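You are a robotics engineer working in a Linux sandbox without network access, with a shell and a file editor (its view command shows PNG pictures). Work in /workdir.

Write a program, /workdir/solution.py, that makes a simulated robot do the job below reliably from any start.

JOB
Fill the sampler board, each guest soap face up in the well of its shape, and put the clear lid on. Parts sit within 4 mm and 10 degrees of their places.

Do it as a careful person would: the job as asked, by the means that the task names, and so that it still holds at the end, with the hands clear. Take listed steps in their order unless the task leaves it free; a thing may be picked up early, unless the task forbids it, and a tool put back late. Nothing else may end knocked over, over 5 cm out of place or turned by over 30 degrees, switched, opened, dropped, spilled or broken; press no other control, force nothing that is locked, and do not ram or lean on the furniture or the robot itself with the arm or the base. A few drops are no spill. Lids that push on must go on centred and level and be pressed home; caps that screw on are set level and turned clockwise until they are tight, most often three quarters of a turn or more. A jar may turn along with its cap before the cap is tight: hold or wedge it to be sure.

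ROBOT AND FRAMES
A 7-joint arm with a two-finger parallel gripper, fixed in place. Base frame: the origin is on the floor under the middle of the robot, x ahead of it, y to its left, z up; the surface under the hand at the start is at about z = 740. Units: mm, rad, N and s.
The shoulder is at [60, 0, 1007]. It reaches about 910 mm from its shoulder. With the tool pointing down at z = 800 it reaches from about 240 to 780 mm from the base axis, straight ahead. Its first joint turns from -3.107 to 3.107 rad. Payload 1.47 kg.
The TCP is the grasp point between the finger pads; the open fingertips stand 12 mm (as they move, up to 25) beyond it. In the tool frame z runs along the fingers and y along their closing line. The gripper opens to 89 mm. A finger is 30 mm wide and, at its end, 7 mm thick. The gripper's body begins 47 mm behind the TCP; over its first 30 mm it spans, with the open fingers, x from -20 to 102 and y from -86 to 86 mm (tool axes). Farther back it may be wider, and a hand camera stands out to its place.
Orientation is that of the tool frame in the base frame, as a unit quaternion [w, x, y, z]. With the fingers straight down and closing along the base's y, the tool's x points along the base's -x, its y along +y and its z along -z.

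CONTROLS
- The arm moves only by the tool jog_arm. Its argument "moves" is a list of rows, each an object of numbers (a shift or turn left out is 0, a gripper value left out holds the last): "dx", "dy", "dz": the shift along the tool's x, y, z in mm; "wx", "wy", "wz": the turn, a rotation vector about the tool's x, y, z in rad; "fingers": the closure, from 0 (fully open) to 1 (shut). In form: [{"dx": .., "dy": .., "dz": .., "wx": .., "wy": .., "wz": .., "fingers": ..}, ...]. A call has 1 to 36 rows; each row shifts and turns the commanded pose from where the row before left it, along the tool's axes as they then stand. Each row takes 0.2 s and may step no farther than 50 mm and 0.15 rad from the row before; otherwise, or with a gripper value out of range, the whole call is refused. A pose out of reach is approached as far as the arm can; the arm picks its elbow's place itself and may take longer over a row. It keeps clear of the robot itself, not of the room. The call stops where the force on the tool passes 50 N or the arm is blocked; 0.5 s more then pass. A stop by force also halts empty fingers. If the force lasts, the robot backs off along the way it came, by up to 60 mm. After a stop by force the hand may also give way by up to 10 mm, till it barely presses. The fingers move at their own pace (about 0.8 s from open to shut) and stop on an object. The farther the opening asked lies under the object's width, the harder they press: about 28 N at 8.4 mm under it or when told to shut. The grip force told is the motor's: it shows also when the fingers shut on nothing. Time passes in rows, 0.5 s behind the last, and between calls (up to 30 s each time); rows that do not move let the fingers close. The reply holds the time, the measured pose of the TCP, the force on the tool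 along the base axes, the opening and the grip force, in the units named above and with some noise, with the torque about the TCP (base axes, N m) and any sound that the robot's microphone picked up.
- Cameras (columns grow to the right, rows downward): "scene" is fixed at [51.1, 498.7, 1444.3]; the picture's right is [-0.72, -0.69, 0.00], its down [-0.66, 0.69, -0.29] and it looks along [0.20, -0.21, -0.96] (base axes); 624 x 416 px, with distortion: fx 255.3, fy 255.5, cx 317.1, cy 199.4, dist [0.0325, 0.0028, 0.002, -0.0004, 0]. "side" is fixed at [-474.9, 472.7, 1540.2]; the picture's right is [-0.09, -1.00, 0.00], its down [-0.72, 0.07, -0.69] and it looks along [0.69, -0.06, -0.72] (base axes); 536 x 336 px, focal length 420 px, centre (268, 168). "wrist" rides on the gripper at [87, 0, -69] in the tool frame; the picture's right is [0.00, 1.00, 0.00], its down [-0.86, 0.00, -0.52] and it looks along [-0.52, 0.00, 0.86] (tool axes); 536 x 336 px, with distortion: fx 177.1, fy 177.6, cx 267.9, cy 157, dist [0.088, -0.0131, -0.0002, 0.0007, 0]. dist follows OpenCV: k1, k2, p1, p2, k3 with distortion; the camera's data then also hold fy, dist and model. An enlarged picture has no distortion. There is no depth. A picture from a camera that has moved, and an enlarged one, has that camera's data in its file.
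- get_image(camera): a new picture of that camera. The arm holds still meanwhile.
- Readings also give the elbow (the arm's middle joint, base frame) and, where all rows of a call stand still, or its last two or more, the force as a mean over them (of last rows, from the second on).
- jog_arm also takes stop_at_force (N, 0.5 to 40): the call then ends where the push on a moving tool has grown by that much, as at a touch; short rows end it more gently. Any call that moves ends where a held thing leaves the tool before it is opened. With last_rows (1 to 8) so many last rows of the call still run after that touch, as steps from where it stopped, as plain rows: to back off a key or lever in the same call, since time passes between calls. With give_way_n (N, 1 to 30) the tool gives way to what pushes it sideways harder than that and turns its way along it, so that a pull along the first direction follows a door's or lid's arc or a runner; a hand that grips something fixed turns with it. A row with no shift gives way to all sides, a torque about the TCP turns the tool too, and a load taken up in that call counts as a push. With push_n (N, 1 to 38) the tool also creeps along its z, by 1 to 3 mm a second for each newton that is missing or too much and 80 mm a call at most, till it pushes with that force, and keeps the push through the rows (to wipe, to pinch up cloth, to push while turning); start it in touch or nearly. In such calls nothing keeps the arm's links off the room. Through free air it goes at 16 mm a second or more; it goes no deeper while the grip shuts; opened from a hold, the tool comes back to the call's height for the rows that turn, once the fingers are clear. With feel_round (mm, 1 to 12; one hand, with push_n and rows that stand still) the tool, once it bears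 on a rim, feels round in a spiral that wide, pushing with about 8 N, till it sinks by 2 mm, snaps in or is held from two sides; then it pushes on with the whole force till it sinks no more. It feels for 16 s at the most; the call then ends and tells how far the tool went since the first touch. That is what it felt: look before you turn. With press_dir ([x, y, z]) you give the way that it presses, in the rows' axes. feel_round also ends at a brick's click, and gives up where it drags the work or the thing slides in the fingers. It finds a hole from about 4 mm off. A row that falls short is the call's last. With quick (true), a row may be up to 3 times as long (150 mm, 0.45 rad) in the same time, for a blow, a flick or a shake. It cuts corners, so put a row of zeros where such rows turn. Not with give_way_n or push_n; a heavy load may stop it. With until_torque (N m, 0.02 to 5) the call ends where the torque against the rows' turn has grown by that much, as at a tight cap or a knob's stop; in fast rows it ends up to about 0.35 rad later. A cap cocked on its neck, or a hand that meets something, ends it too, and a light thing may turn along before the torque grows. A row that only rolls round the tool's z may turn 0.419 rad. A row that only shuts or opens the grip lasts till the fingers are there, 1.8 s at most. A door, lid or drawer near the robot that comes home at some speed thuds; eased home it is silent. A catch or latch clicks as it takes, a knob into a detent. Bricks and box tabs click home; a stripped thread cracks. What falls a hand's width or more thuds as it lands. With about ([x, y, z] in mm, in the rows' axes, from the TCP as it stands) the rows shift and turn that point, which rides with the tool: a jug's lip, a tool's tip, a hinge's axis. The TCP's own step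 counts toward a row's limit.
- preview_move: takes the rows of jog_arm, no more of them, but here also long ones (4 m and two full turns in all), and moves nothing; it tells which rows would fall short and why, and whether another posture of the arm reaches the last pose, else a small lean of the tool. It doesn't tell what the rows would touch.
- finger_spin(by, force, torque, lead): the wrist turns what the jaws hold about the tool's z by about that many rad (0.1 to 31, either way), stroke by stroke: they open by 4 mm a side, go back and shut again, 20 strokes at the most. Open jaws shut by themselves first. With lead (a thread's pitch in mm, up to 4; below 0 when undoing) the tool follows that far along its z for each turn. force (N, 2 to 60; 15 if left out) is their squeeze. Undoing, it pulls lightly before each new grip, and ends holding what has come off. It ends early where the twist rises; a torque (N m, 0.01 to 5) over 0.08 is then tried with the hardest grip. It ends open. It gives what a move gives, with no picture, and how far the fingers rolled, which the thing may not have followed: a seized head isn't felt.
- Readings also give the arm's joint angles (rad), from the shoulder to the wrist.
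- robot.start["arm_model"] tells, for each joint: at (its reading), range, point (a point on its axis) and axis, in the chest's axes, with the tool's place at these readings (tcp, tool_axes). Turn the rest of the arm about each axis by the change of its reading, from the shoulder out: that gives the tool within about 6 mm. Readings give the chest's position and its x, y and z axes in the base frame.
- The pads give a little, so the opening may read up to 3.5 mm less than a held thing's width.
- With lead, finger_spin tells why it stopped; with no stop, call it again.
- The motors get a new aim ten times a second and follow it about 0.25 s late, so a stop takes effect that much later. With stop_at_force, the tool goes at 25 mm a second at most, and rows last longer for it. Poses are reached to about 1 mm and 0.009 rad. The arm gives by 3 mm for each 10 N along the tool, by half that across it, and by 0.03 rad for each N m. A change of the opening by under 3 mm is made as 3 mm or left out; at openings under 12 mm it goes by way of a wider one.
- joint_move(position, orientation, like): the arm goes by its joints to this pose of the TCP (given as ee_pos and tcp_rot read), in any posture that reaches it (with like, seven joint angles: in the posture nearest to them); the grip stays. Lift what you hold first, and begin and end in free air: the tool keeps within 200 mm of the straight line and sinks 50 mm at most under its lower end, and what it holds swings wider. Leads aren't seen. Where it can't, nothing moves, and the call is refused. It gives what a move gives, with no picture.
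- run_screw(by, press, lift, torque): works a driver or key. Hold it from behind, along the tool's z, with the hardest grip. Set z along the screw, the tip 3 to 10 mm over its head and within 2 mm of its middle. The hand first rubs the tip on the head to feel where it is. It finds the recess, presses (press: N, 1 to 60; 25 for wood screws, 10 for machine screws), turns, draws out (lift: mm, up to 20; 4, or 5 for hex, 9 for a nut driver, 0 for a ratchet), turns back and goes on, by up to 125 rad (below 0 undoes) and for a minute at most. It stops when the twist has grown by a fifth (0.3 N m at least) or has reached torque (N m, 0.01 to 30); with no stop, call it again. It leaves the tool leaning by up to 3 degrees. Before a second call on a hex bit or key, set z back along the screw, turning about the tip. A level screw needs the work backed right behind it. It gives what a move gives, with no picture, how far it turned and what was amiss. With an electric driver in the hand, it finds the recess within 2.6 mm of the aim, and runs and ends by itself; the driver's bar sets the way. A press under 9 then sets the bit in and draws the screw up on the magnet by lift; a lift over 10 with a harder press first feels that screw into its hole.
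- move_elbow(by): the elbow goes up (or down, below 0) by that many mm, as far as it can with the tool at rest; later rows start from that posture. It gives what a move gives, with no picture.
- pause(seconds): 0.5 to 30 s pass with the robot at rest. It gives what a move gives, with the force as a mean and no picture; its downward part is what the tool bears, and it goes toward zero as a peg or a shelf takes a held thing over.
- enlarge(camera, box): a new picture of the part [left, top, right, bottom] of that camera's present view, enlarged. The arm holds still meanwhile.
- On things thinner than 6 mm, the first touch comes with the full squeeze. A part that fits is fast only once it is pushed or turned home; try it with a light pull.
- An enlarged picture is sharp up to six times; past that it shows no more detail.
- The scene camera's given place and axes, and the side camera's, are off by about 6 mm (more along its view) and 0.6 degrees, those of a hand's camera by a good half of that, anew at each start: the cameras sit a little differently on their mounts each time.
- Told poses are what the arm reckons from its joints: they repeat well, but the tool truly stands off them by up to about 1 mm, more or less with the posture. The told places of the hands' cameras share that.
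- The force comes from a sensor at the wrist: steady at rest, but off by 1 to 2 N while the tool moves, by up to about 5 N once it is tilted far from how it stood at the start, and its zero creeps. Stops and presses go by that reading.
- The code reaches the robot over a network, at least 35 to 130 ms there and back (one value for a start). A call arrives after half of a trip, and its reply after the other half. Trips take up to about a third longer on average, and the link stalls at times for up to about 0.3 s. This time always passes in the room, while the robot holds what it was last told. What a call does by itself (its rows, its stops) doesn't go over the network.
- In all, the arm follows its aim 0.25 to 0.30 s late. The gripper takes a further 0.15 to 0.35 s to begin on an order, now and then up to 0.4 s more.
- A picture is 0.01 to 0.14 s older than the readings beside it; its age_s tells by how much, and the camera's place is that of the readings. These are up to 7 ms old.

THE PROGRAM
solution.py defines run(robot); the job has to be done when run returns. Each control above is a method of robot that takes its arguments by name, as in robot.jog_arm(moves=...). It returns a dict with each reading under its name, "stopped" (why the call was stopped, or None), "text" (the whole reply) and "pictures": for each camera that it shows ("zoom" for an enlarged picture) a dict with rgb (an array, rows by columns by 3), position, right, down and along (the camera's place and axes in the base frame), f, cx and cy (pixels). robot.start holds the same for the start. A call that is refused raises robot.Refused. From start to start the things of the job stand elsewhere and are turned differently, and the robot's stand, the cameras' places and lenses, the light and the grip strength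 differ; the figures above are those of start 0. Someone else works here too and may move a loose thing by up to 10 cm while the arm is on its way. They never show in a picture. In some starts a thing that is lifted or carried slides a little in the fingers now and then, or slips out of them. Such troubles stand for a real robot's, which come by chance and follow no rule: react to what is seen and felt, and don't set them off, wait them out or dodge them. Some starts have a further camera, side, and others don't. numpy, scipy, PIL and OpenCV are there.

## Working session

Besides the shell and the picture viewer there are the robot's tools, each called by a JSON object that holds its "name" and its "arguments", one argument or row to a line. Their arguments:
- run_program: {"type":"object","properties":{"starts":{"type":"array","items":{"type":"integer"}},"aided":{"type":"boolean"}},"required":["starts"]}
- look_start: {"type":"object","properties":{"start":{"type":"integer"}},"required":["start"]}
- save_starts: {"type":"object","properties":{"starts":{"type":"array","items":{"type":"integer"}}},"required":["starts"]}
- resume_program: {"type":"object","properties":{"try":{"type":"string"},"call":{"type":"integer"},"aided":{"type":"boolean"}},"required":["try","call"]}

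Start 0 reads:
time_s: 0.0
ee_pos: [395.3, 359.0, 1043.2]
tcp_rot: [0.0, 0.0, 1.0, 0.0]
force: [0.0, 0.0, 0.0]
moment: [0.0, 0.0, 0.0]
opening: 88.8
grip_force: 0.0
joint angles: [0.812, 0.04, 0.009, 1.775, 0.0, 1.326, -2.321]
elbow: [104.0, 47.0, 1297.8]
chest position: [-0.2, 0.0, 1007.0]
chest axes: [[1.0, 0.0, 0.0], [0.0, 1.0, 0.0], [0.0, 0.0, 1.0]]
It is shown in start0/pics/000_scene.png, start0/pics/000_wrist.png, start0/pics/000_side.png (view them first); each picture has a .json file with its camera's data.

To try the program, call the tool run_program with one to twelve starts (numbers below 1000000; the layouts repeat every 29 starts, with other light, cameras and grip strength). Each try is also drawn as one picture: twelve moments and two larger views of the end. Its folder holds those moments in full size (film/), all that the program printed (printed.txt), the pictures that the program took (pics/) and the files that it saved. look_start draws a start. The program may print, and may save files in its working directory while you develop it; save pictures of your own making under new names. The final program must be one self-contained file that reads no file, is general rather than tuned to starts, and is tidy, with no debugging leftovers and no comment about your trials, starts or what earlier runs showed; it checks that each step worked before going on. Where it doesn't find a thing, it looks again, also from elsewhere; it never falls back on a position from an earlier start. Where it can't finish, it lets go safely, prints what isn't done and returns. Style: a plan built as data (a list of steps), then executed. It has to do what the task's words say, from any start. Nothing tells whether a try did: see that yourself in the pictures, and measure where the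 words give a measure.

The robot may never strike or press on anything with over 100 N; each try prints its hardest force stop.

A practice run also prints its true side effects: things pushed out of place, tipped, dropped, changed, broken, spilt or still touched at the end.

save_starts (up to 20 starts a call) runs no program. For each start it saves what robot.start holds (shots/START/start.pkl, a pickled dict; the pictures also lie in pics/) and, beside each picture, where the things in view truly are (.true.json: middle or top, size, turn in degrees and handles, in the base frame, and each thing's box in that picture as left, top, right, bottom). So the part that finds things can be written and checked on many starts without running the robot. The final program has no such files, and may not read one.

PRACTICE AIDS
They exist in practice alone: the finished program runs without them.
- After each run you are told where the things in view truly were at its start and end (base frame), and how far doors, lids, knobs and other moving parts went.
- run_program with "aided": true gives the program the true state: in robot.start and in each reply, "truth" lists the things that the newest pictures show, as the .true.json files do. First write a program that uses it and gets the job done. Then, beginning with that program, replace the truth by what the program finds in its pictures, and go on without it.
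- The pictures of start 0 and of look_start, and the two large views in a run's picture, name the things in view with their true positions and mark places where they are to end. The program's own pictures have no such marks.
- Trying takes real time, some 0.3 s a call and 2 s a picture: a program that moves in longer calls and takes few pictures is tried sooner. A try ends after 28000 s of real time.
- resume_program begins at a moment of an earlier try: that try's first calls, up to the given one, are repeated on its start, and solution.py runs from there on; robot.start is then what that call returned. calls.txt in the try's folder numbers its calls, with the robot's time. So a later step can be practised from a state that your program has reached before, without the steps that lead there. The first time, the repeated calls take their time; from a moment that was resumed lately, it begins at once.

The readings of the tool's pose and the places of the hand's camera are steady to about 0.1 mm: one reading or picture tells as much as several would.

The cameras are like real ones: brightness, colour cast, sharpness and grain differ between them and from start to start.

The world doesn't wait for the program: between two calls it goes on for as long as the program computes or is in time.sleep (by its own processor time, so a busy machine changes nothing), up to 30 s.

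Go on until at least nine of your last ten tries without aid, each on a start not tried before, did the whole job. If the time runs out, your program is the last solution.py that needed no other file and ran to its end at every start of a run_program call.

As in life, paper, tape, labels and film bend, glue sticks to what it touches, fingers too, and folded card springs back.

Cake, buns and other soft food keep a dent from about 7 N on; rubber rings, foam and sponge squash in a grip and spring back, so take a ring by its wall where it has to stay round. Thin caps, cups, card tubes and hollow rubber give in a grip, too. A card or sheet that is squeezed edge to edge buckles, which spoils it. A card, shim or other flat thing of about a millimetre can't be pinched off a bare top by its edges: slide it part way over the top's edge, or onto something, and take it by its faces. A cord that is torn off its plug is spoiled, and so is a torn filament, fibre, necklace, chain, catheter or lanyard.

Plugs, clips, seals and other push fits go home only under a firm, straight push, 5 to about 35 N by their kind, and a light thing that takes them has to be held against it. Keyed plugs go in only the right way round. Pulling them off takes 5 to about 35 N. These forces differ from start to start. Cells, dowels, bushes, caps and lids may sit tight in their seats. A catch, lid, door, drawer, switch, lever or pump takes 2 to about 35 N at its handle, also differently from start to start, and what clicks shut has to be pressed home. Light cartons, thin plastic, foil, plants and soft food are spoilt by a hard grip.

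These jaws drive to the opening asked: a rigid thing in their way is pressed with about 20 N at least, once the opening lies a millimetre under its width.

```bash
cd /workdir; ls -laR . | head -50; cat start0/pics/*.json; nproc; free -g; python3 -c "import cv2, scipy, numpy; print(cv2.__version__, scipy.__version__, numpy.__version__)"
```

```text
.:
total 16
drwxr-xr-x  4 agent agent 4096 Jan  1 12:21 .
drwxr-xr-x 22 root  root  4096 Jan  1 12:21 ..
drwxr-xr-x  2 agent agent 4096 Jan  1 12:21 pics
drwxr-xr-x  3 agent agent 4096 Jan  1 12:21 start0

./pics:
total 8
drwxr-xr-x 2 agent agent 4096 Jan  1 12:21 .
drwxr-xr-x 4 agent agent 4096 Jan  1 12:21 ..

./start0:
total 12
drwxr-xr-x 3 agent agent 4096 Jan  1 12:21 .
drwxr-xr-x 4 agent agent 4096 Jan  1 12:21 ..
drwxr-xr-x 2 agent agent 4096 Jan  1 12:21 pics

./start0/pics:
total 912
drwxr-xr-x 2 agent agent   4096 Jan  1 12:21 .
drwxr-xr-x 3 agent agent   4096 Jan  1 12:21 ..
-rw-r--r-- 1 agent agent    273 Jan  1  1970 000_scene.json
-rw-r--r-- 1 agent agent 403482 Jan  1  1970 000_scene.png
-rw-r--r-- 1 agent agent    198 Jan  1  1970 000_side.json
-rw-r--r-- 1 agent agent 289519 Jan  1  1970 000_side.png
-rw-r--r-- 1 agent agent    273 Jan  1  1970 000_wrist.json
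-rw-r--r-- 1 agent agent 215167 Jan  1  1970 000_wrist.png
{"position": [51.1, 498.7, 1444.3], "right": [-0.7214, -0.6925, 0.0], "down": [-0.6635, 0.6912, -0.2863], "along": [0.1983, -0.2066, -0.9581], "f": 255.3, "cx": 317.1, "cy": 199.4, "fy": 255.5, "dist": [0.0325, 0.0028, 0.002, -0.0004, 0], "model": "radial", "age_s": 0.083}{"position": [-474.9, 472.7, 1540.2], "right": [-0.0909, -0.9959, 0.0], "down": [-0.7169, 0.0654, -0.6941], "along": [0.6912, -0.0631, -0.7199], "f": 420.5, "cx": 268.0, "cy": 168.0, "age_s": 0.096}{"position": [309.4, 358.6, 1113.1], "right": [-0.0005, 1.0, -0.0008], "down": [0.8562, 0.0008, 0.5166], "along": [0.5166, -0.0004, -0.8562], "f": 177.1, "cx": 267.9, "cy": 157.0, "fy": 177.6, "dist": [0.088, -0.0131, -0.0002, 0.0007, 0], "model": "radial", "age_s": 0.066}2
               total        used        free      shared  buff/cache   available
Mem:               3           0           3           0           0           3
Swap:              0           0           0
4.12.0 1.16.1 2.3.5
```

View /workdir/start0/pics/000_scene.png

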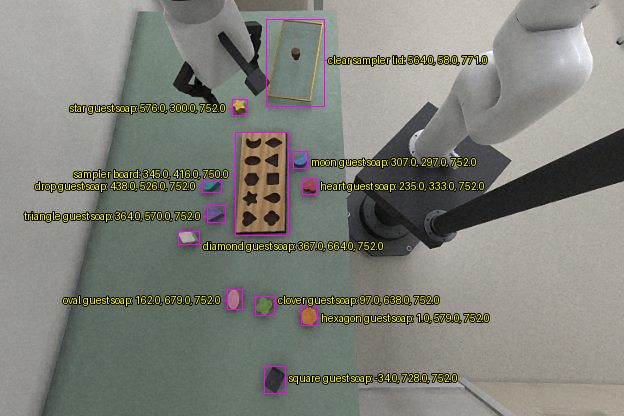

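View /workdir/start0/pics/000_wrist.png

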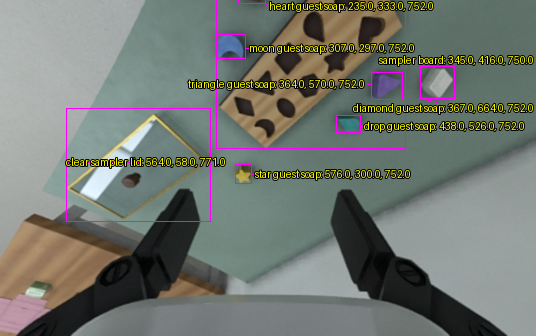

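View /workdir/start0/pics/000_side.png

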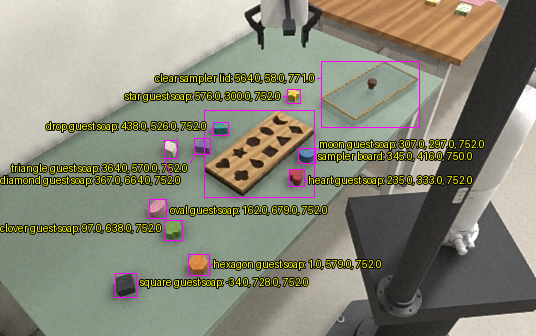

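{"name": "save_starts", "arguments": {
  "starts": [0,1,2,3,4,5,6,7,8,9,10,11,12,13,14]
}}

```text
shots/0: start.pkl, pics/000_scene.true.json, pics/000_wrist.true.json, pics/000_side.true.json
shots/1: start.pkl, pics/000_scene.true.json, pics/000_wrist.true.json, pics/000_side.true.json
shots/2: start.pkl, pics/000_scene.true.json, pics/000_wrist.true.json, pics/000_side.true.json
shots/3: start.pkl, pics/000_scene.true.json, pics/000_wrist.true.json, pics/000_side.true.json
shots/4: start.pkl, pics/000_scene.true.json, pics/000_wrist.true.json, pics/000_side.true.json
shots/5: start.pkl, pics/000_scene.true.json, pics/000_wrist.true.json, pics/000_side.true.json
shots/6: start.pkl, pics/000_scene.true.json, pics/000_wrist.true.json, pics/000_side.true.json
shots/7: start.pkl, pics/000_scene.true.json, pics/000_wrist.true.json, pics/000_side.true.json
shots/8: start.pkl, pics/000_scene.true.json, pics/000_wrist.true.json, pics/000_side.true.json
shots/9: start.pkl, pics/000_scene.true.json, pics/000_wrist.true.json, pics/000_side.true.json
shots/10: start.pkl, pics/000_scene.true.json, pics/000_wrist.true.json, pics/000_side.true.json
shots/11: start.pkl, pics/000_scene.true.json, pics/000_wrist.true.json, pics/000_side.true.json
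shots/12: start.pkl, pics/000_scene.true.json, pics/000_wrist.true.json, pics/000_side.true.json
shots/13: start.pkl, pics/000_scene.true.json, pics/000_wrist.true.json, pics/000_side.true.json
shots/14: start.pkl, pics/000_scene.true.json, pics/000_wrist.true.json, pics/000_side.true.json
```

{"name": "look_start", "arguments": {
  "start": 1
}}

```text
time_s: 0.0
ee_pos: [110.5, 438.6, 1045.2]
tcp_rot: [-0.001, 0.001, 1.0, -0.001]
force: [0.0, 0.0, 0.0]
moment: [0.0, 0.0, 0.0]
opening: 88.7
grip_force: 0.0
joint angles: [1.422, -0.127, 0.03, 1.957, 0.005, 1.314, -1.688]
elbow: [61.1, 15.1, 1304.0]
chest position: [-0.1, -0.0, 1007.0]
chest axes: [[1.0, 0.0004, 0.0], [-0.0004, 1.0, 0.0], [0.0, 0.0, 1.0]]
pictures: runs/002_start1/pics/000_scene.png, runs/002_start1/pics/000_wrist.png, runs/002_start1/pics/000_side.png
```

{"name": "save_starts", "arguments": {
  "starts": [15,16,17,18,19,20,21,22,23,24,25,26,27,28]
}}

```text
shots/15: start.pkl, pics/000_scene.true.json, pics/000_wrist.true.json, pics/000_side.true.json
shots/16: start.pkl, pics/000_scene.true.json, pics/000_wrist.true.json, pics/000_side.true.json
shots/17: start.pkl, pics/000_scene.true.json, pics/000_wrist.true.json, pics/000_side.true.json
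shots/18: start.pkl, pics/000_scene.true.json, pics/000_wrist.true.json, pics/000_side.true.json
shots/19: start.pkl, pics/000_scene.true.json, pics/000_wrist.true.json, pics/000_side.true.json
shots/20: start.pkl, pics/000_scene.true.json, pics/000_wrist.true.json, pics/000_side.true.json
shots/21: start.pkl, pics/000_scene.true.json, pics/000_wrist.true.json, pics/000_side.true.json
shots/22: start.pkl, pics/000_scene.true.json, pics/000_wrist.true.json, pics/000_side.true.json
shots/23: start.pkl, pics/000_scene.true.json, pics/000_wrist.true.json, pics/000_side.true.json
shots/24: start.pkl, pics/000_scene.true.json, pics/000_wrist.true.json, pics/000_side.true.json
shots/25: start.pkl, pics/000_scene.true.json, pics/000_wrist.true.json, pics/000_side.true.json
shots/26: start.pkl, pics/000_scene.true.json, pics/000_wrist.true.json, pics/000_side.true.json
shots/27: start.pkl, pics/000_scene.true.json, pics/000_wrist.true.json, pics/000_side.true.json
shots/28: start.pkl, pics/000_scene.true.json, pics/000_wrist.true.json, pics/000_side.true.json
```

```bash
cd /workdir; cat shots/0/pics/000_scene.true.json; echo; python3 -c "
import pickle
s=pickle.load(open('shots/0/start.pkl','rb'))
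for k,v in s.items():
    if k=='pictures':
        for c,p in v.items(): print(c,{a:(b if a!='rgb' else b.shape) for a,b in p.items()})
    else: print(k,repr(v))
"
```

```text
{"time_s": 0.0, "things": [{"name": "sampler board", "centre": [345.0, 416.0, 750.0], "size": [306.0, 136.0, 21.0], "yaw": -45.0, "tilt": 0, "foot_top_z": [740.0, 761.0], "box": [235, 132, 288, 235]}, {"name": "heart guest soap", "centre": [235.0, 333.0, 752.0], "size": [40.0, 37.0, 24.0], "yaw": 29.0, "tilt": 0, "foot_top_z": [740.0, 764.0], "box": [302, 178, 316, 194]}, {"name": "star guest soap", "centre": [576.0, 300.0, 752.0], "size": [41.0, 39.0, 24.0], "yaw": -42.0, "tilt": 0, "foot_top_z": [740.0, 764.0], "box": [232, 99, 247, 115]}, {"name": "hexagon guest soap", "centre": [1.0, 579.0, 752.0], "size": [36.0, 41.0, 24.0], "yaw": 60.0, "tilt": 0, "foot_top_z": [740.0, 764.0], "box": [301, 306, 317, 325]}, {"name": "oval guest soap", "centre": [162.0, 679.0, 752.0], "size": [28.0, 45.0, 24.0], "yaw": -128.0, "tilt": 0, "foot_top_z": [740.0, 764.0], "box": [227, 289, 242, 309]}, {"name": "moon guest soap", "centre": [307.0, 297.0, 752.0], "size": [32.0, 44.0, 24.0], "yaw": -1.0, "tilt": 0, "foot_top_z": [740.0, 764.0], "box": [293, 151, 307, 168]}, {"name": "clover guest soap", "centre": [97.0, 638.0, 752.0], "size": [41.0, 41.0, 24.0], "yaw": -29.0, "tilt": 0, "foot_top_z": [740.0, 764.0], "box": [255, 296, 274, 315]}, {"name": "drop guest soap", "centre": [438.0, 526.0, 752.0], "size": [29.0, 44.0, 24.0], "yaw": 156.0, "tilt": 0, "foot_top_z": [740.0, 764.0], "box": [202, 180, 221, 192]}, {"name": "square guest soap", "centre": [-34.0, 728.0, 752.0], "size": [34.0, 34.0, 24.0], "yaw": 14.0, "tilt": 0, "foot_top_z": [740.0, 764.0], "box": [264, 366, 285, 393]}, {"name": "triangle guest soap",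 "centre": [364.0, 570.0, 752.0], "size": [42.0, 37.0, 24.0], "yaw": 133.0, "tilt": 0, "foot_top_z": [740.0, 764.0], "box": [207, 205, 225, 222]}, {"name": "diamond guest soap", "centre": [367.0, 664.0, 752.0], "size": [33.0, 50.0, 24.0], "yaw": 111.0, "tilt": 0, "foot_top_z": [740.0, 764.0], "box": [178, 231, 199, 244]}, {"name": "clear sampler lid", "centre": [564.0, 58.0, 771.0], "size": [306.0, 136.0, 61.0], "yaw": -54.0, "tilt": 0, "foot_top_z": [740.0, 801.0], "box": [266, 19, 324, 106]}]}
stopped None
text 'time_s: 0.0\nee_pos: [395.3, 359.0, 1043.2]\ntcp_rot: [0.0, 0.0, 1.0, 0.0]\nforce: [0.0, 0.0, 0.0]\nmoment: [0.0, 0.0, 0.0]\nopening: 88.8\ngrip_force: 0.0\njoint angles: [0.812, 0.04, 0.009, 1.775, 0.0, 1.326, -2.321]\nelbow: [104.0, 47.0, 1297.8]\nchest position: [-0.2, 0.0, 1007.0]\nchest axes: [[1.0, 0.0, 0.0], [0.0, 1.0, 0.0], [0.0, 0.0, 1.0]]'
time_s 0.0
ee_pos [395.3, 359.0, 1043.2]
tcp_rot [0.0, 0.0, 1.0, 0.0]
force [0.0, 0.0, 0.0]
moment [0.0, 0.0, 0.0]
opening 88.8
grip_force 0.0
joint angles [0.812, 0.04, 0.009, 1.775, 0.0, 1.326, -2.321]
elbow [104.0, 47.0, 1297.8]
chest position [-0.2, 0.0, 1007.0]
chest axes [[1.0, 0.0, 0.0], [0.0, 1.0, 0.0], [0.0, 0.0, 1.0]]
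scene {'position': array([  51.1,  498.7, 1444.3]), 'right': array([-0.7214, -0.6925,  0.    ]), 'down': array([-0.6635,  0.6912, -0.2863]), 'along': array([ 0.1983, -0.2066, -0.9581]), 'f': 255.3, 'cx': 317.1, 'cy': 199.4, 'fy': 255.5, 'dist': array([ 0.0325,  0.0028,  0.002 , -0.0004,  0.    ]), 'model': 'radial', 'age_s': 0.083, 'rgb': (416, 624, 3)}
wrist {'position': array([ 309.4,  358.6, 1113.1]), 'right': array([-5.e-04,  1.e+00, -8.e-04]), 'down': array([8.562e-01, 8.000e-04, 5.166e-01]), 'along': array([ 5.166e-01, -4.000e-04, -8.562e-01]), 'f': 177.1, 'cx': 267.9, 'cy': 157.0, 'fy': 177.6, 'dist': array([ 0.088 , -0.0131, -0.0002,  0.0007,  0.    ]), 'model': 'radial', 'age_s': 0.066, 'rgb': (336, 536, 3)}
side {'position': array([-474.9,  472.7, 1540.2]), 'right': array([-0.0909, -0.9959,  0.    ]), 'down': array([-0.7169,  0.0654, -0.6941]), 'along': array([ 0.6912, -0.0631, -0.7199]), 'f': 420.5, 'cx': 268.0, 'cy': 168.0, 'age_s': 0.096, 'rgb': (336, 536, 3)}
arm_model {'at': [0.8114, 0.03997, 0.00838, 1.77535, -0.00017, 1.32593, -2.32199], 'range': [[-3.05433, 3.05433], [-2.02458, 2.05949], [-3.05433, 3.05433], [-0.05236, 3.15905], [-3.05433, 3.05433], [-1.65806, 3.10669], [-3.05433, 3.05433]], 'point': [[60.0, 0.0, 0.0], [60.0, 0.0, 0.0], [68.1, 8.5, 292.8], [103.9, 46.8, 290.7], [343.5, 303.4, 282.9], [343.5, 303.4, 282.9], [395.3, 359.0, 186.0]], 'axis': [[0.0, 0.0, 1.0], [-0.7253, 0.6885, 0.0], [0.0275, 0.029, 0.9992], [-0.7309, 0.6825, 0.0003], [0.6621, 0.7092, -0.2421], [-0.731, 0.6824, 0.0001], [0.0001, 0.0003, -1.0]], 'slides': [False, False, False, False, False, False, False], 'tcp': [395.3, 359.1, 36.2], 'tool_axes': [[-1.0, -0.0001, -0.0001], [-0.0001, 1.0, 0.0003], [0.0001, 0.0003, -1.0]]}
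```

View /workdir/runs/002_start1/pics/000_scene.png

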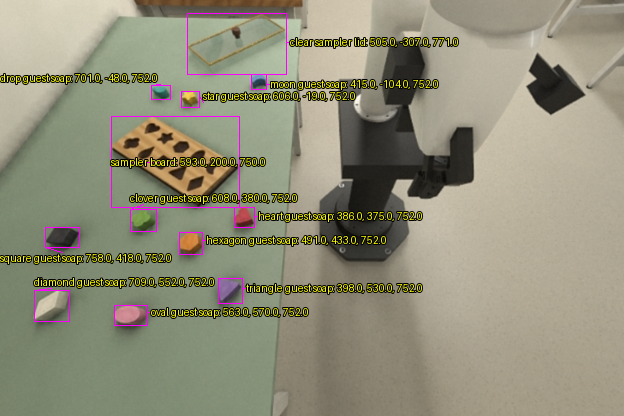

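```bash
cd /workdir; cat > /tmp/a.py <<'E'
import pickle,json,glob,numpy as np,cv2,os
for i in range(29):
    s=pickle.load(open(f'shots/{i}/start.pkl','rb'))
    T={}
    for f in glob.glob(f'shots/{i}/pics/*.true.json'):
        for t in json.load(open(f))['things']: T[t['name']]=t
    n=len(json.load(open(f'shots/{i}/pics/000_scene.true.json'))['things'])
    print('==',i,s['ee_pos'],s['tcp_rot'],list(s['pictures']),n,len(T),s['pictures']['scene']['position'],s['pictures']['scene']['f'],s['pictures']['wrist']['f'], s['arm_model']['point'][0], s['chest position'])
    for k,t in T.items():
        c=t['centre']
        if i<6 or 'soap' not in k: print('   ',k,c,t['size'],t['yaw'],t['tilt'],t['foot_top_z'],round(np.hypot(c[0]-60,c[1])), [ (a,b) for a,b in t.items() if a not in('name','centre','size','yaw','tilt','foot_top_z','box')])
E
python3 /tmp/a.py
```

```text
== 0 [395.3, 359.0, 1043.2] [0.0, 0.0, 1.0, 0.0] ['scene', 'wrist', 'side'] 12 12 [  51.1  498.7 1444.3] 255.3 177.1 [60.0, 0.0, 0.0] [-0.2, 0.0, 1007.0]
    sampler board [345.0, 416.0, 750.0] [306.0, 136.0, 21.0] -45.0 0 [740.0, 761.0] 504 []
    heart guest soap [235.0, 333.0, 752.0] [40.0, 37.0, 24.0] 29.0 0 [740.0, 764.0] 376 []
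    star guest soap [576.0, 300.0, 752.0] [41.0, 39.0, 24.0] -42.0 0 [740.0, 764.0] 597 []
    hexagon guest soap [1.0, 579.0, 752.0] [36.0, 41.0, 24.0] 60.0 0 [740.0, 764.0] 582 []
    oval guest soap [162.0, 679.0, 752.0] [28.0, 45.0, 24.0] -128.0 0 [740.0, 764.0] 687 []
    moon guest soap [307.0, 297.0, 752.0] [32.0, 44.0, 24.0] -1.0 0 [740.0, 764.0] 386 []
    clover guest soap [97.0, 638.0, 752.0] [41.0, 41.0, 24.0] -29.0 0 [740.0, 764.0] 639 []
    drop guest soap [438.0, 526.0, 752.0] [29.0, 44.0, 24.0] 156.0 0 [740.0, 764.0] 648 []
    square guest soap [-34.0, 728.0, 752.0] [34.0, 34.0, 24.0] 14.0 0 [740.0, 764.0] 734 []
    triangle guest soap [364.0, 570.0, 752.0] [42.0, 37.0, 24.0] 133.0 0 [740.0, 764.0] 646 []
    diamond guest soap [367.0, 664.0, 752.0] [33.0, 50.0, 24.0] 111.0 0 [740.0, 764.0] 732 []
    clear sampler lid [564.0, 58.0, 771.0] [306.0, 136.0, 61.0] -54.0 0 [740.0, 801.0] 507 []
== 1 [110.5, 438.6, 1045.2] [-0.001, 0.001, 1.0, -0.001] ['scene', 'wrist', 'side'] 12 12 [ 220.1  646.9 1285. ] 269.5 177.1 [60.0, 0.0, 0.0] [-0.1, -0.0, 1007.0]
    sampler board [593.0, 200.0, 750.0] [306.0, 136.0, 21.0] 147.0 0 [740.0, 761.0] 569 []
    heart guest soap [386.0, 375.0, 752.0] [40.0, 37.0, 24.0] -111.0 0 [740.0, 764.0] 497 []
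    star guest soap [606.0, -19.0, 752.0] [41.0, 39.0, 24.0] 11.0 0 [740.0, 764.0] 546 []
    hexagon guest soap [491.0, 433.0, 752.0] [36.0, 41.0, 24.0] -160.0 0 [740.0, 764.0] 611 []
    oval guest soap [563.0, 570.0, 752.0] [28.0, 45.0, 24.0] 83.0 0 [740.0, 764.0] 760 []
    moon guest soap [415.0, -104.0, 752.0] [32.0, 44.0, 24.0] 111.0 0 [740.0, 764.0] 370 []
    clover guest soap [608.0, 380.0, 752.0] [41.0, 41.0, 24.0] 1.0 0 [740.0, 764.0] 667 []
    drop guest soap [701.0, -48.0, 752.0] [29.0, 44.0, 24.0] -100.0 0 [740.0, 764.0] 643 []
    square guest soap [758.0, 418.0, 752.0] [34.0, 34.0, 24.0] -4.0 0 [740.0, 764.0] 814 []
    triangle guest soap [398.0, 530.0, 752.0] [42.0, 37.0, 24.0] -11.0 0 [740.0, 764.0] 629 []
    diamond guest soap [709.0, 552.0, 752.0] [33.0, 50.0, 24.0] 161.0 0 [740.0, 764.0] 852 []
    clear sampler lid [505.0, -307.0, 771.0] [306.0, 136.0, 61.0] 43.0 0 [740.0, 801.0] 541 []
== 2 [434.6, 106.7, 1000.6] [0.0, -0.001, 1.0, 0.0] ['scene', 'wrist', 'side'] 12 12 [ 221.3 -496.  1285.9] 293.0 177.1 [60.0, 0.0, 0.0] [-0.1, -0.0, 1007.0]
    sampler board [418.0, 223.0, 750.0] [306.0, 136.0, 21.0] 2.0 0 [740.0, 761.0] 422 []
    heart guest soap [469.0, 679.0, 752.0] [40.0, 37.0, 24.0] -36.0 0 [740.0, 764.0] 793 []
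    star guest soap [424.0, 96.0, 752.0] [41.0, 39.0, 24.0] -66.0 0 [740.0, 764.0] 376 []
    hexagon guest soap [340.0, 452.0, 752.0] [36.0, 41.0, 24.0] -17.0 0 [740.0, 764.0] 532 []
    oval guest soap [545.0, 397.0, 752.0] [28.0, 45.0, 24.0] -113.0 0 [740.0, 764.0] 627 []
    moon guest soap [666.0, 59.0, 752.0] [32.0, 44.0, 24.0] 139.0 0 [740.0, 764.0] 609 []
    clover guest soap [353.0, 637.0, 752.0] [41.0, 41.0, 24.0] -104.0 0 [740.0, 764.0] 701 []
    drop guest soap [578.0, 75.0, 752.0] [29.0, 44.0, 24.0] -62.0 0 [740.0, 764.0] 523 []
    square guest soap [461.0, 482.0, 752.0] [34.0, 34.0, 24.0] -101.0 0 [740.0, 764.0] 627 []
    triangle guest soap [300.0, 366.0, 752.0] [42.0, 37.0, 24.0] 43.0 0 [740.0, 764.0] 438 []
    diamond guest soap [557.0, 489.0, 752.0] [33.0, 50.0, 24.0] -19.0 0 [740.0, 764.0] 697 []
    clear sampler lid [544.0, -174.0, 771.0] [306.0, 136.0, 61.0] -45.0 0 [740.0, 801.0] 514 []
== 3 [286.5, 444.4, 1016.9] [0.0, 0.0, 1.0, 0.0] ['scene', 'wrist', 'side'] 12 12 [ 400.5  646.4 1285.4] 307.7 177.1 [60.0, 0.0, 0.0] [0.0, 0.1, 1007.2]
    sampler board [500.0, 115.0, 750.0] [306.0, 136.0, 21.0] -91.0 0 [740.0, 761.0] 455 []
    heart guest soap [523.0, 335.0, 752.0] [40.0, 37.0, 24.0] -176.0 0 [740.0, 764.0] 571 []
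    star guest soap [637.0, -38.0, 752.0] [41.0, 39.0, 24.0] -88.0 0 [740.0, 764.0] 578 []
    hexagon guest soap [377.0, 259.0, 752.0] [36.0, 41.0, 24.0] -63.0 0 [740.0, 764.0] 409 []
    oval guest soap [696.0, 448.0, 752.0] [28.0, 45.0, 24.0] 154.0 0 [740.0, 764.0] 778 []
    moon guest soap [330.0, -234.0, 752.0] [32.0, 44.0, 24.0] 21.0 0 [740.0, 764.0] 357 []
    clover guest soap [759.0, 316.0, 752.0] [41.0, 41.0, 24.0] -51.0 0 [740.0, 764.0] 767 []
    drop guest soap [514.0, -82.0, 752.0] [29.0, 44.0, 24.0] 115.0 0 [740.0, 764.0] 461 []
    square guest soap [338.0, 96.0, 752.0] [34.0, 34.0, 24.0] -72.0 0 [740.0, 764.0] 294 []
    triangle guest soap [705.0, 52.0, 752.0] [42.0, 37.0, 24.0] 90.0 0 [740.0, 764.0] 647 []
    diamond guest soap [439.0, 372.0, 752.0] [33.0, 50.0, 24.0] -91.0 0 [740.0, 764.0] 531 []
    clear sampler lid [604.0, -257.0, 771.0] [306.0, 136.0, 61.0] -170.0 0 [740.0, 801.0] 602 []
== 4 [458.7, 62.2, 1064.0] [0.0, 0.001, 1.0, 0.0] ['scene', 'wrist', 'side'] 12 12 [  51.8 -646.8 1445.4] 291.6 177.1 [60.0, 0.0, 0.0] [0.0, -0.1, 1006.8]
    sampler board [434.0, -302.0, 750.0] [306.0, 136.0, 21.0] -52.0 0 [740.0, 761.0] 481 []
    heart guest soap [636.0, -100.0, 752.0] [40.0, 37.0, 24.0] 128.0 0 [740.0, 764.0] 585 []
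    star guest soap [401.0, -474.0, 752.0] [41.0, 39.0, 24.0] 60.0 0 [740.0, 764.0] 584 []
    hexagon guest soap [621.0, -275.0, 752.0] [36.0, 41.0, 24.0] -4.0 0 [740.0, 764.0] 625 []
    oval guest soap [722.0, 2.0, 752.0] [28.0, 45.0, 24.0] 17.0 0 [740.0, 764.0] 662 []
    moon guest soap [266.0, -319.0, 752.0] [32.0, 44.0, 24.0] -99.0 0 [740.0, 764.0] 380 []
    clover guest soap [534.0, 16.0, 752.0] [41.0, 41.0, 24.0] 46.0 0 [740.0, 764.0] 474 []
    drop guest soap [191.0, -355.0, 752.0] [29.0, 44.0, 24.0] -38.0 0 [740.0, 764.0] 378 []
    square guest soap [507.0, -123.0, 752.0] [34.0, 34.0, 24.0] -171.0 0 [740.0, 764.0] 464 []
    triangle guest soap [870.0, -192.0, 752.0] [42.0, 37.0, 24.0] -22.0 0 [740.0, 764.0] 832 []
    diamond guest soap [632.0, 48.0, 752.0] [33.0, 50.0, 24.0] 75.0 0 [740.0, 764.0] 574 []
    clear sampler lid [291.0, -620.0, 771.0] [306.0, 136.0, 61.0] 148.0 0 [740.0, 801.0] 662 []
== 5 [-15.0, 462.6, 1060.6] [0.0, 0.0, 1.0, 0.0] ['scene', 'wrist', 'side'] 12 12 [ 398.9 -495.1 1287. ] 250.9 177.1 [60.0, 0.0, 0.0] [0.1, 0.1, 1007.0]
    sampler board [324.0, 425.0, 750.0] [306.0, 136.0, 21.0] -127.0 0 [740.0, 761.0] 500 []
    heart guest soap [-20.0, 595.0, 752.0] [40.0, 37.0, 24.0] -12.0 0 [740.0, 764.0] 600 []
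    star guest soap [454.0, 138.0, 752.0] [41.0, 39.0, 24.0] -100.0 0 [740.0, 764.0] 417 []
    hexagon guest soap [15.0, 451.0, 752.0] [36.0, 41.0, 24.0] -65.0 0 [740.0, 764.0] 453 []
    oval guest soap [126.0, 669.0, 752.0] [28.0, 45.0, 24.0] 57.0 0 [740.0, 764.0] 672 []
    moon guest soap [670.0, 454.0, 752.0] [32.0, 44.0, 24.0] -139.0 0 [740.0, 764.0] 760 []
    clover guest soap [233.0, 575.0, 752.0] [41.0, 41.0, 24.0] -139.0 0 [740.0, 764.0] 600 []
    drop guest soap [494.0, 413.0, 752.0] [29.0, 44.0, 24.0] -110.0 0 [740.0, 764.0] 599 []
    square guest soap [136.0, 457.0, 752.0] [34.0, 34.0, 24.0] 63.0 0 [740.0, 764.0] 463 []
    triangle guest soap [436.0, 248.0, 752.0] [42.0, 37.0, 24.0] 93.0 0 [740.0, 764.0] 450 []
    diamond guest soap [109.0, 750.0, 752.0] [33.0, 50.0, 24.0] 127.0 0 [740.0, 764.0] 752 []
    clear sampler lid [661.0, 74.0, 771.0] [306.0, 136.0, 61.0] -115.0 0 [740.0, 801.0] 606 []
== 6 [456.8, 75.1, 1062.0] [0.0, 0.001, 1.0, 0.001] ['scene', 'wrist', 'side'] 12 12 [  56.5  646.6 1285.2] 333.4 177.1 [60.0, 0.0, 0.0] [0.0, -0.2, 1007.0]
    sampler board [531.0, 74.0, 750.0] [306.0, 136.0, 21.0] 167.0 0 [740.0, 761.0] 477 []
    clear sampler lid [557.0, -294.0, 771.0] [306.0, 136.0, 61.0] 171.0 0 [740.0, 801.0] 577 []
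== 7 [291.1, 268.7, 1040.0] [-0.001, -0.001, 1.0, 0.0] ['scene', 'wrist', 'side'] 12 12 [  52.3 -496.6 1445.7] 254.4 177.1 [60.0, 0.0, 0.0] [0.1, -0.1, 1007.0]
    sampler board [643.0, 48.0, 750.0] [306.0, 136.0, 21.0] 1.0 0 [740.0, 761.0] 585 []
    clear sampler lid [475.0, -273.0, 771.0] [306.0, 136.0, 61.0] 19.0 0 [740.0, 801.0] 497 []
== 8 [458.2, -64.6, 1065.1] [0.0, 0.0, 1.0, 0.0] ['scene', 'wrist', 'side'] 12 12 [ 222.4 -496.7 1285.8] 283.5 177.1 [60.0, 0.0, 0.0] [-0.1, -0.0, 1007.0]
    sampler board [586.0, -34.0, 750.0] [306.0, 136.0, 21.0] -174.0 0 [740.0, 761.0] 527 []
    clear sampler lid [517.0, -362.0, 771.0] [306.0, 136.0, 61.0] -6.0 0 [740.0, 801.0] 583 []
== 9 [273.8, 282.1, 998.4] [-0.001, -0.001, 1.0, -0.001] ['scene', 'wrist', 'side'] 12 12 [ 220.  -646.3 1285.6] 221.4 177.1 [60.0, 0.0, 0.0] [-0.1, -0.1, 1006.9]
    sampler board [441.0, 45.0, 750.0] [306.0, 136.0, 21.0] 166.0 0 [740.0, 761.0] 384 []
    clear sampler lid [508.0, -531.0, 771.0] [306.0, 136.0, 61.0] -12.0 0 [740.0, 801.0] 695 []
== 10 [382.2, 86.0, 1060.8] [0.001, 0.0, 1.0, -0.001] ['scene', 'wrist', 'side'] 12 12 [ 402.1 -497.3 1285.2] 211.5 177.1 [60.0, 0.0, 0.0] [-0.0, -0.0, 1007.0]
    sampler board [491.0, 60.0, 750.0] [306.0, 136.0, 21.0] -99.0 0 [740.0, 761.0] 435 []
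    clear sampler lid [485.0, -356.0, 771.0] [306.0, 136.0, 61.0] 102.0 0 [740.0, 801.0] 554 []
== 11 [130.1, 448.3, 1049.3] [0.0, 0.0, 1.0, 0.0] ['scene', 'wrist', 'side'] 12 12 [ 401.7 -646.2 1445.9] 244.4 177.1 [60.0, 0.0, 0.0] [0.2, 0.1, 1007.2]
    sampler board [484.0, 577.0, 750.0] [306.0, 136.0, 21.0] 171.0 0 [740.0, 761.0] 716 []
    clear sampler lid [673.0, 187.0, 771.0] [306.0, 136.0, 61.0] -89.0 0 [740.0, 801.0] 641 []
== 12 [288.6, 323.8, 1034.0] [0.0, -0.001, 1.0, -0.001] ['scene', 'wrist', 'side'] 12 12 [  51.4 -645.7 1286.3] 259.6 177.1 [60.0, 0.0, 0.0] [0.0, 0.2, 1007.1]
    sampler board [488.0, 50.0, 750.0] [306.0, 136.0, 21.0] -90.0 0 [740.0, 761.0] 431 []
    clear sampler lid [463.0, -356.0, 771.0] [306.0, 136.0, 61.0] -111.0 0 [740.0, 801.0] 538 []
== 13 [265.3, 383.0, 1072.6] [0.0, 0.001, 1.0, 0.001] ['scene', 'wrist', 'side'] 12 12 [ 222.1 -645.9 1286.4] 251.5 177.1 [60.0, 0.0, 0.0] [0.0, 0.0, 1007.0]
    sampler board [491.0, 19.0, 750.0] [306.0, 136.0, 21.0] 4.0 0 [740.0, 761.0] 431 []
    clear sampler lid [413.0, -356.0, 771.0] [306.0, 136.0, 61.0] -175.0 0 [740.0, 801.0] 501 []
== 14 [252.4, 306.5, 1055.4] [0.0, 0.0, 1.0, 0.0] ['scene', 'wrist', 'side'] 12 12 [ 399.7  647.4 1444.7] 241.9 177.1 [60.0, 0.0, 0.0] [-0.0, -0.1, 1007.0]
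    sampler board [546.0, 107.0, 750.0] [306.0, 136.0, 21.0] -9.0 0 [740.0, 761.0] 498 []
    clear sampler lid [478.0, -327.0, 771.0] [306.0, 136.0, 61.0] 118.0 0 [740.0, 801.0] 531 []
== 15 [276.8, 254.5, 1026.1] [0.0, -0.001, 1.0, 0.0] ['scene', 'wrist', 'side'] 12 12 [  53.9 -497.8 1286.1] 252.4 177.1 [60.0, 0.0, 0.0] [0.0, -0.1, 1007.0]
    sampler board [412.0, 43.0, 750.0] [306.0, 136.0, 21.0] -89.0 0 [740.0, 761.0] 355 []
    clear sampler lid [439.0, -386.0, 771.0] [306.0, 136.0, 61.0] 6.0 0 [740.0, 801.0] 541 []
== 16 [444.6, -129.0, 1046.9] [0.0, 0.0, 1.0, -0.001] ['scene', 'wrist', 'side'] 12 12 [ 220.2  645.8 1286. ] 258.7 177.1 [60.0, 0.0, 0.0] [0.1, 0.0, 1006.9]
    sampler board [628.0, -7.0, 750.0] [306.0, 136.0, 21.0] 18.0 0 [740.0, 761.0] 568 []
    clear sampler lid [530.0, -336.0, 771.0] [306.0, 136.0, 61.0] 8.0 0 [740.0, 801.0] 578 []
== 17 [459.1, 55.1, 1009.5] [0.0, 0.003, 1.0, 0.001] ['scene', 'wrist', 'side'] 12 12 [ 223.2  647.1 1286. ] 306.6 177.1 [60.0, 0.0, 0.0] [-0.0, 0.1, 1007.0]
    sampler board [530.0, 157.0, 750.0] [306.0, 136.0, 21.0] -89.0 0 [740.0, 761.0] 496 []
    clear sampler lid [634.0, -213.0, 771.0] [306.0, 136.0, 61.0] -164.0 0 [740.0, 801.0] 612 []
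== 18 [118.6, 353.1, 1029.4] [0.0, 0.0, 1.0, -0.001] ['scene', 'wrist', 'side'] 12 12 [ 398.1  497.9 1444.9] 211.5 177.1 [60.0, 0.0, 0.0] [-0.2, -0.1, 1007.1]
    sampler board [620.0, 132.0, 750.0] [306.0, 136.0, 21.0] 38.0 0 [740.0, 761.0] 575 []
    clear sampler lid [405.0, -270.0, 771.0] [306.0, 136.0, 61.0] -73.0 0 [740.0, 801.0] 438 []
== 19 [8.6, 420.7, 1065.7] [0.0, 0.0, 1.0, 0.0] ['scene', 'wrist', 'side'] 12 12 [ 219.2  648.2 1444.5] 270.0 177.1 [60.0, 0.0, 0.0] [-0.1, -0.0, 1007.0]
    sampler board [245.0, 523.0, 750.0] [306.0, 136.0, 21.0] -44.0 0 [740.0, 761.0] 555 []
    clear sampler lid [532.0, 235.0, 771.0] [306.0, 136.0, 61.0] 42.0 0 [740.0, 801.0] 527 []
== 20 [467.6, 30.2, 1057.6] [-0.001, 0.001, 1.0, -0.002] ['scene', 'wrist', 'side'] 12 12 [ 219.5  646.9 1445.1] 256.0 177.1 [60.0, 0.0, 0.0] [-0.0, 0.0, 1007.1]
    sampler board [606.0, 60.0, 750.0] [306.0, 136.0, 21.0] -179.0 0 [740.0, 761.0] 549 []
    clear sampler lid [554.0, -211.0, 771.0] [306.0, 136.0, 61.0] -7.0 0 [740.0, 801.0] 537 []
== 21 [-39.6, 454.1, 998.1] [0.0, 0.0, 1.0, 0.0] ['scene', 'wrist', 'side'] 12 12 [ 398.2  499.  1444.5] 260.4 177.1 [60.0, 0.0, 0.0] [0.0, -0.1, 1007.1]
    sampler board [501.0, 471.0, 750.0] [306.0, 136.0, 21.0] 135.0 0 [740.0, 761.0] 645 []
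    clear sampler lid [625.0, 141.0, 771.0] [306.0, 136.0, 61.0] -145.0 0 [740.0, 801.0] 582 []
== 22 [426.5, 321.2, 1005.3] [0.0, 0.0, 1.0, 0.0] ['scene', 'wrist', 'side'] 12 12 [  54.  -498.4 1286. ] 281.4 177.1 [60.0, 0.0, 0.0] [0.1, 0.1, 1007.3]
    sampler board [438.0, 50.0, 750.0] [306.0, 136.0, 21.0] -90.0 0 [740.0, 761.0] 381 []
    clear sampler lid [390.0, -401.0, 771.0] [306.0, 136.0, 61.0] 178.0 0 [740.0, 801.0] 519 []
== 23 [452.8, -96.0, 991.1] [0.0, -0.001, 1.0, 0.0] ['scene', 'wrist', 'side'] 12 12 [ 398.3  647.1 1445.2] 249.2 177.1 [60.0, 0.0, 0.0] [0.0, -0.2, 1007.0]
    sampler board [509.0, 162.0, 750.0] [306.0, 136.0, 21.0] -91.0 0 [740.0, 761.0] 477 []
    clear sampler lid [619.0, -212.0, 771.0] [306.0, 136.0, 61.0] 118.0 0 [740.0, 801.0] 598 []
== 24 [466.4, 259.3, 996.7] [0.0, -0.002, 1.0, 0.0] ['scene', 'wrist', 'side'] 12 12 [  53.3 -497.2 1286.2] 276.5 177.1 [60.0, 0.0, 0.0] [0.0, -0.1, 1007.0]
    sampler board [611.0, 93.0, 750.0] [306.0, 136.0, 21.0] -179.0 0 [740.0, 761.0] 559 []
    clear sampler lid [449.0, -297.0, 771.0] [306.0, 136.0, 61.0] -155.0 0 [740.0, 801.0] 489 []
== 25 [392.3, 98.9, 1063.3] [0.001, 0.0, 1.0, 0.0] ['scene', 'wrist', 'side'] 12 12 [  53.9 -646.4 1287.6] 324.5 177.1 [60.0, 0.0, 0.0] [0.0, -0.0, 1007.0]
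    sampler board [581.0, 143.0, 750.0] [306.0, 136.0, 21.0] 85.0 0 [740.0, 761.0] 540 []
    clear sampler lid [466.0, -168.0, 771.0] [306.0, 136.0, 61.0] -176.0 0 [740.0, 801.0] 439 []
== 26 [366.6, 370.5, 988.2] [0.0, -0.001, 1.0, 0.0] ['scene', 'wrist', 'side'] 12 12 [ 398.4  648.5 1284.5] 211.5 177.1 [60.0, 0.0, 0.0] [0.0, -0.1, 1007.1]
    sampler board [511.0, 498.0, 750.0] [306.0, 136.0, 21.0] 130.0 0 [740.0, 761.0] 672 []
    clear sampler lid [734.0, 162.0, 771.0] [306.0, 136.0, 61.0] -43.0 0 [740.0, 801.0] 693 []
== 27 [390.9, 16.4, 1084.6] [-0.001, -0.001, 1.0, 0.0] ['scene', 'wrist', 'side'] 12 12 [  50.8  646.1 1445.7] 292.4 177.1 [60.0, 0.0, 0.0] [-0.1, 0.0, 1007.1]
    sampler board [562.0, -26.0, 750.0] [306.0, 136.0, 21.0] -169.0 0 [740.0, 761.0] 503 []
    clear sampler lid [404.0, -319.0, 771.0] [306.0, 136.0, 61.0] -58.0 0 [740.0, 801.0] 469 []
== 28 [294.6, 400.2, 1036.8] [0.0, 0.0, 1.0, 0.0] ['scene', 'wrist', 'side'] 12 12 [ 397.8  647.6 1285.2] 256.6 177.1 [60.0, 0.0, 0.0] [-0.1, -0.0, 1007.0]
    sampler board [433.0, 201.0, 750.0] [306.0, 136.0, 21.0] -166.0 0 [740.0, 761.0] 424 []
    clear sampler lid [464.0, -187.0, 771.0] [306.0, 136.0, 61.0] -142.0 0 [740.0, 801.0] 445 []
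```

```bash
cd /workdir; mkdir -p v; cat > /tmp/b.py <<'E'
import pickle,json,glob,numpy as np,cv2,os
ims=[]
for i in range(29):
    s=pickle.load(open(f'shots/{i}/start.pkl','rb'))
    im=s['pictures']['scene']['rgb'][:,:,::-1].copy()
    cv2.putText(im,str(i),(5,25),0,0.9,(0,0,255),2)
    ims.append(im)
ims+= [ims[0]*0]*7
for k in range(4):
    g=ims[k*9:k*9+9]
    cv2.imwrite(f'v/scenes{k}.png',np.vstack([np.hstack(g[r*3:r*3+3]) for r in range(3)]))
E
python3 /tmp/b.py
```

```text
(no output)
```

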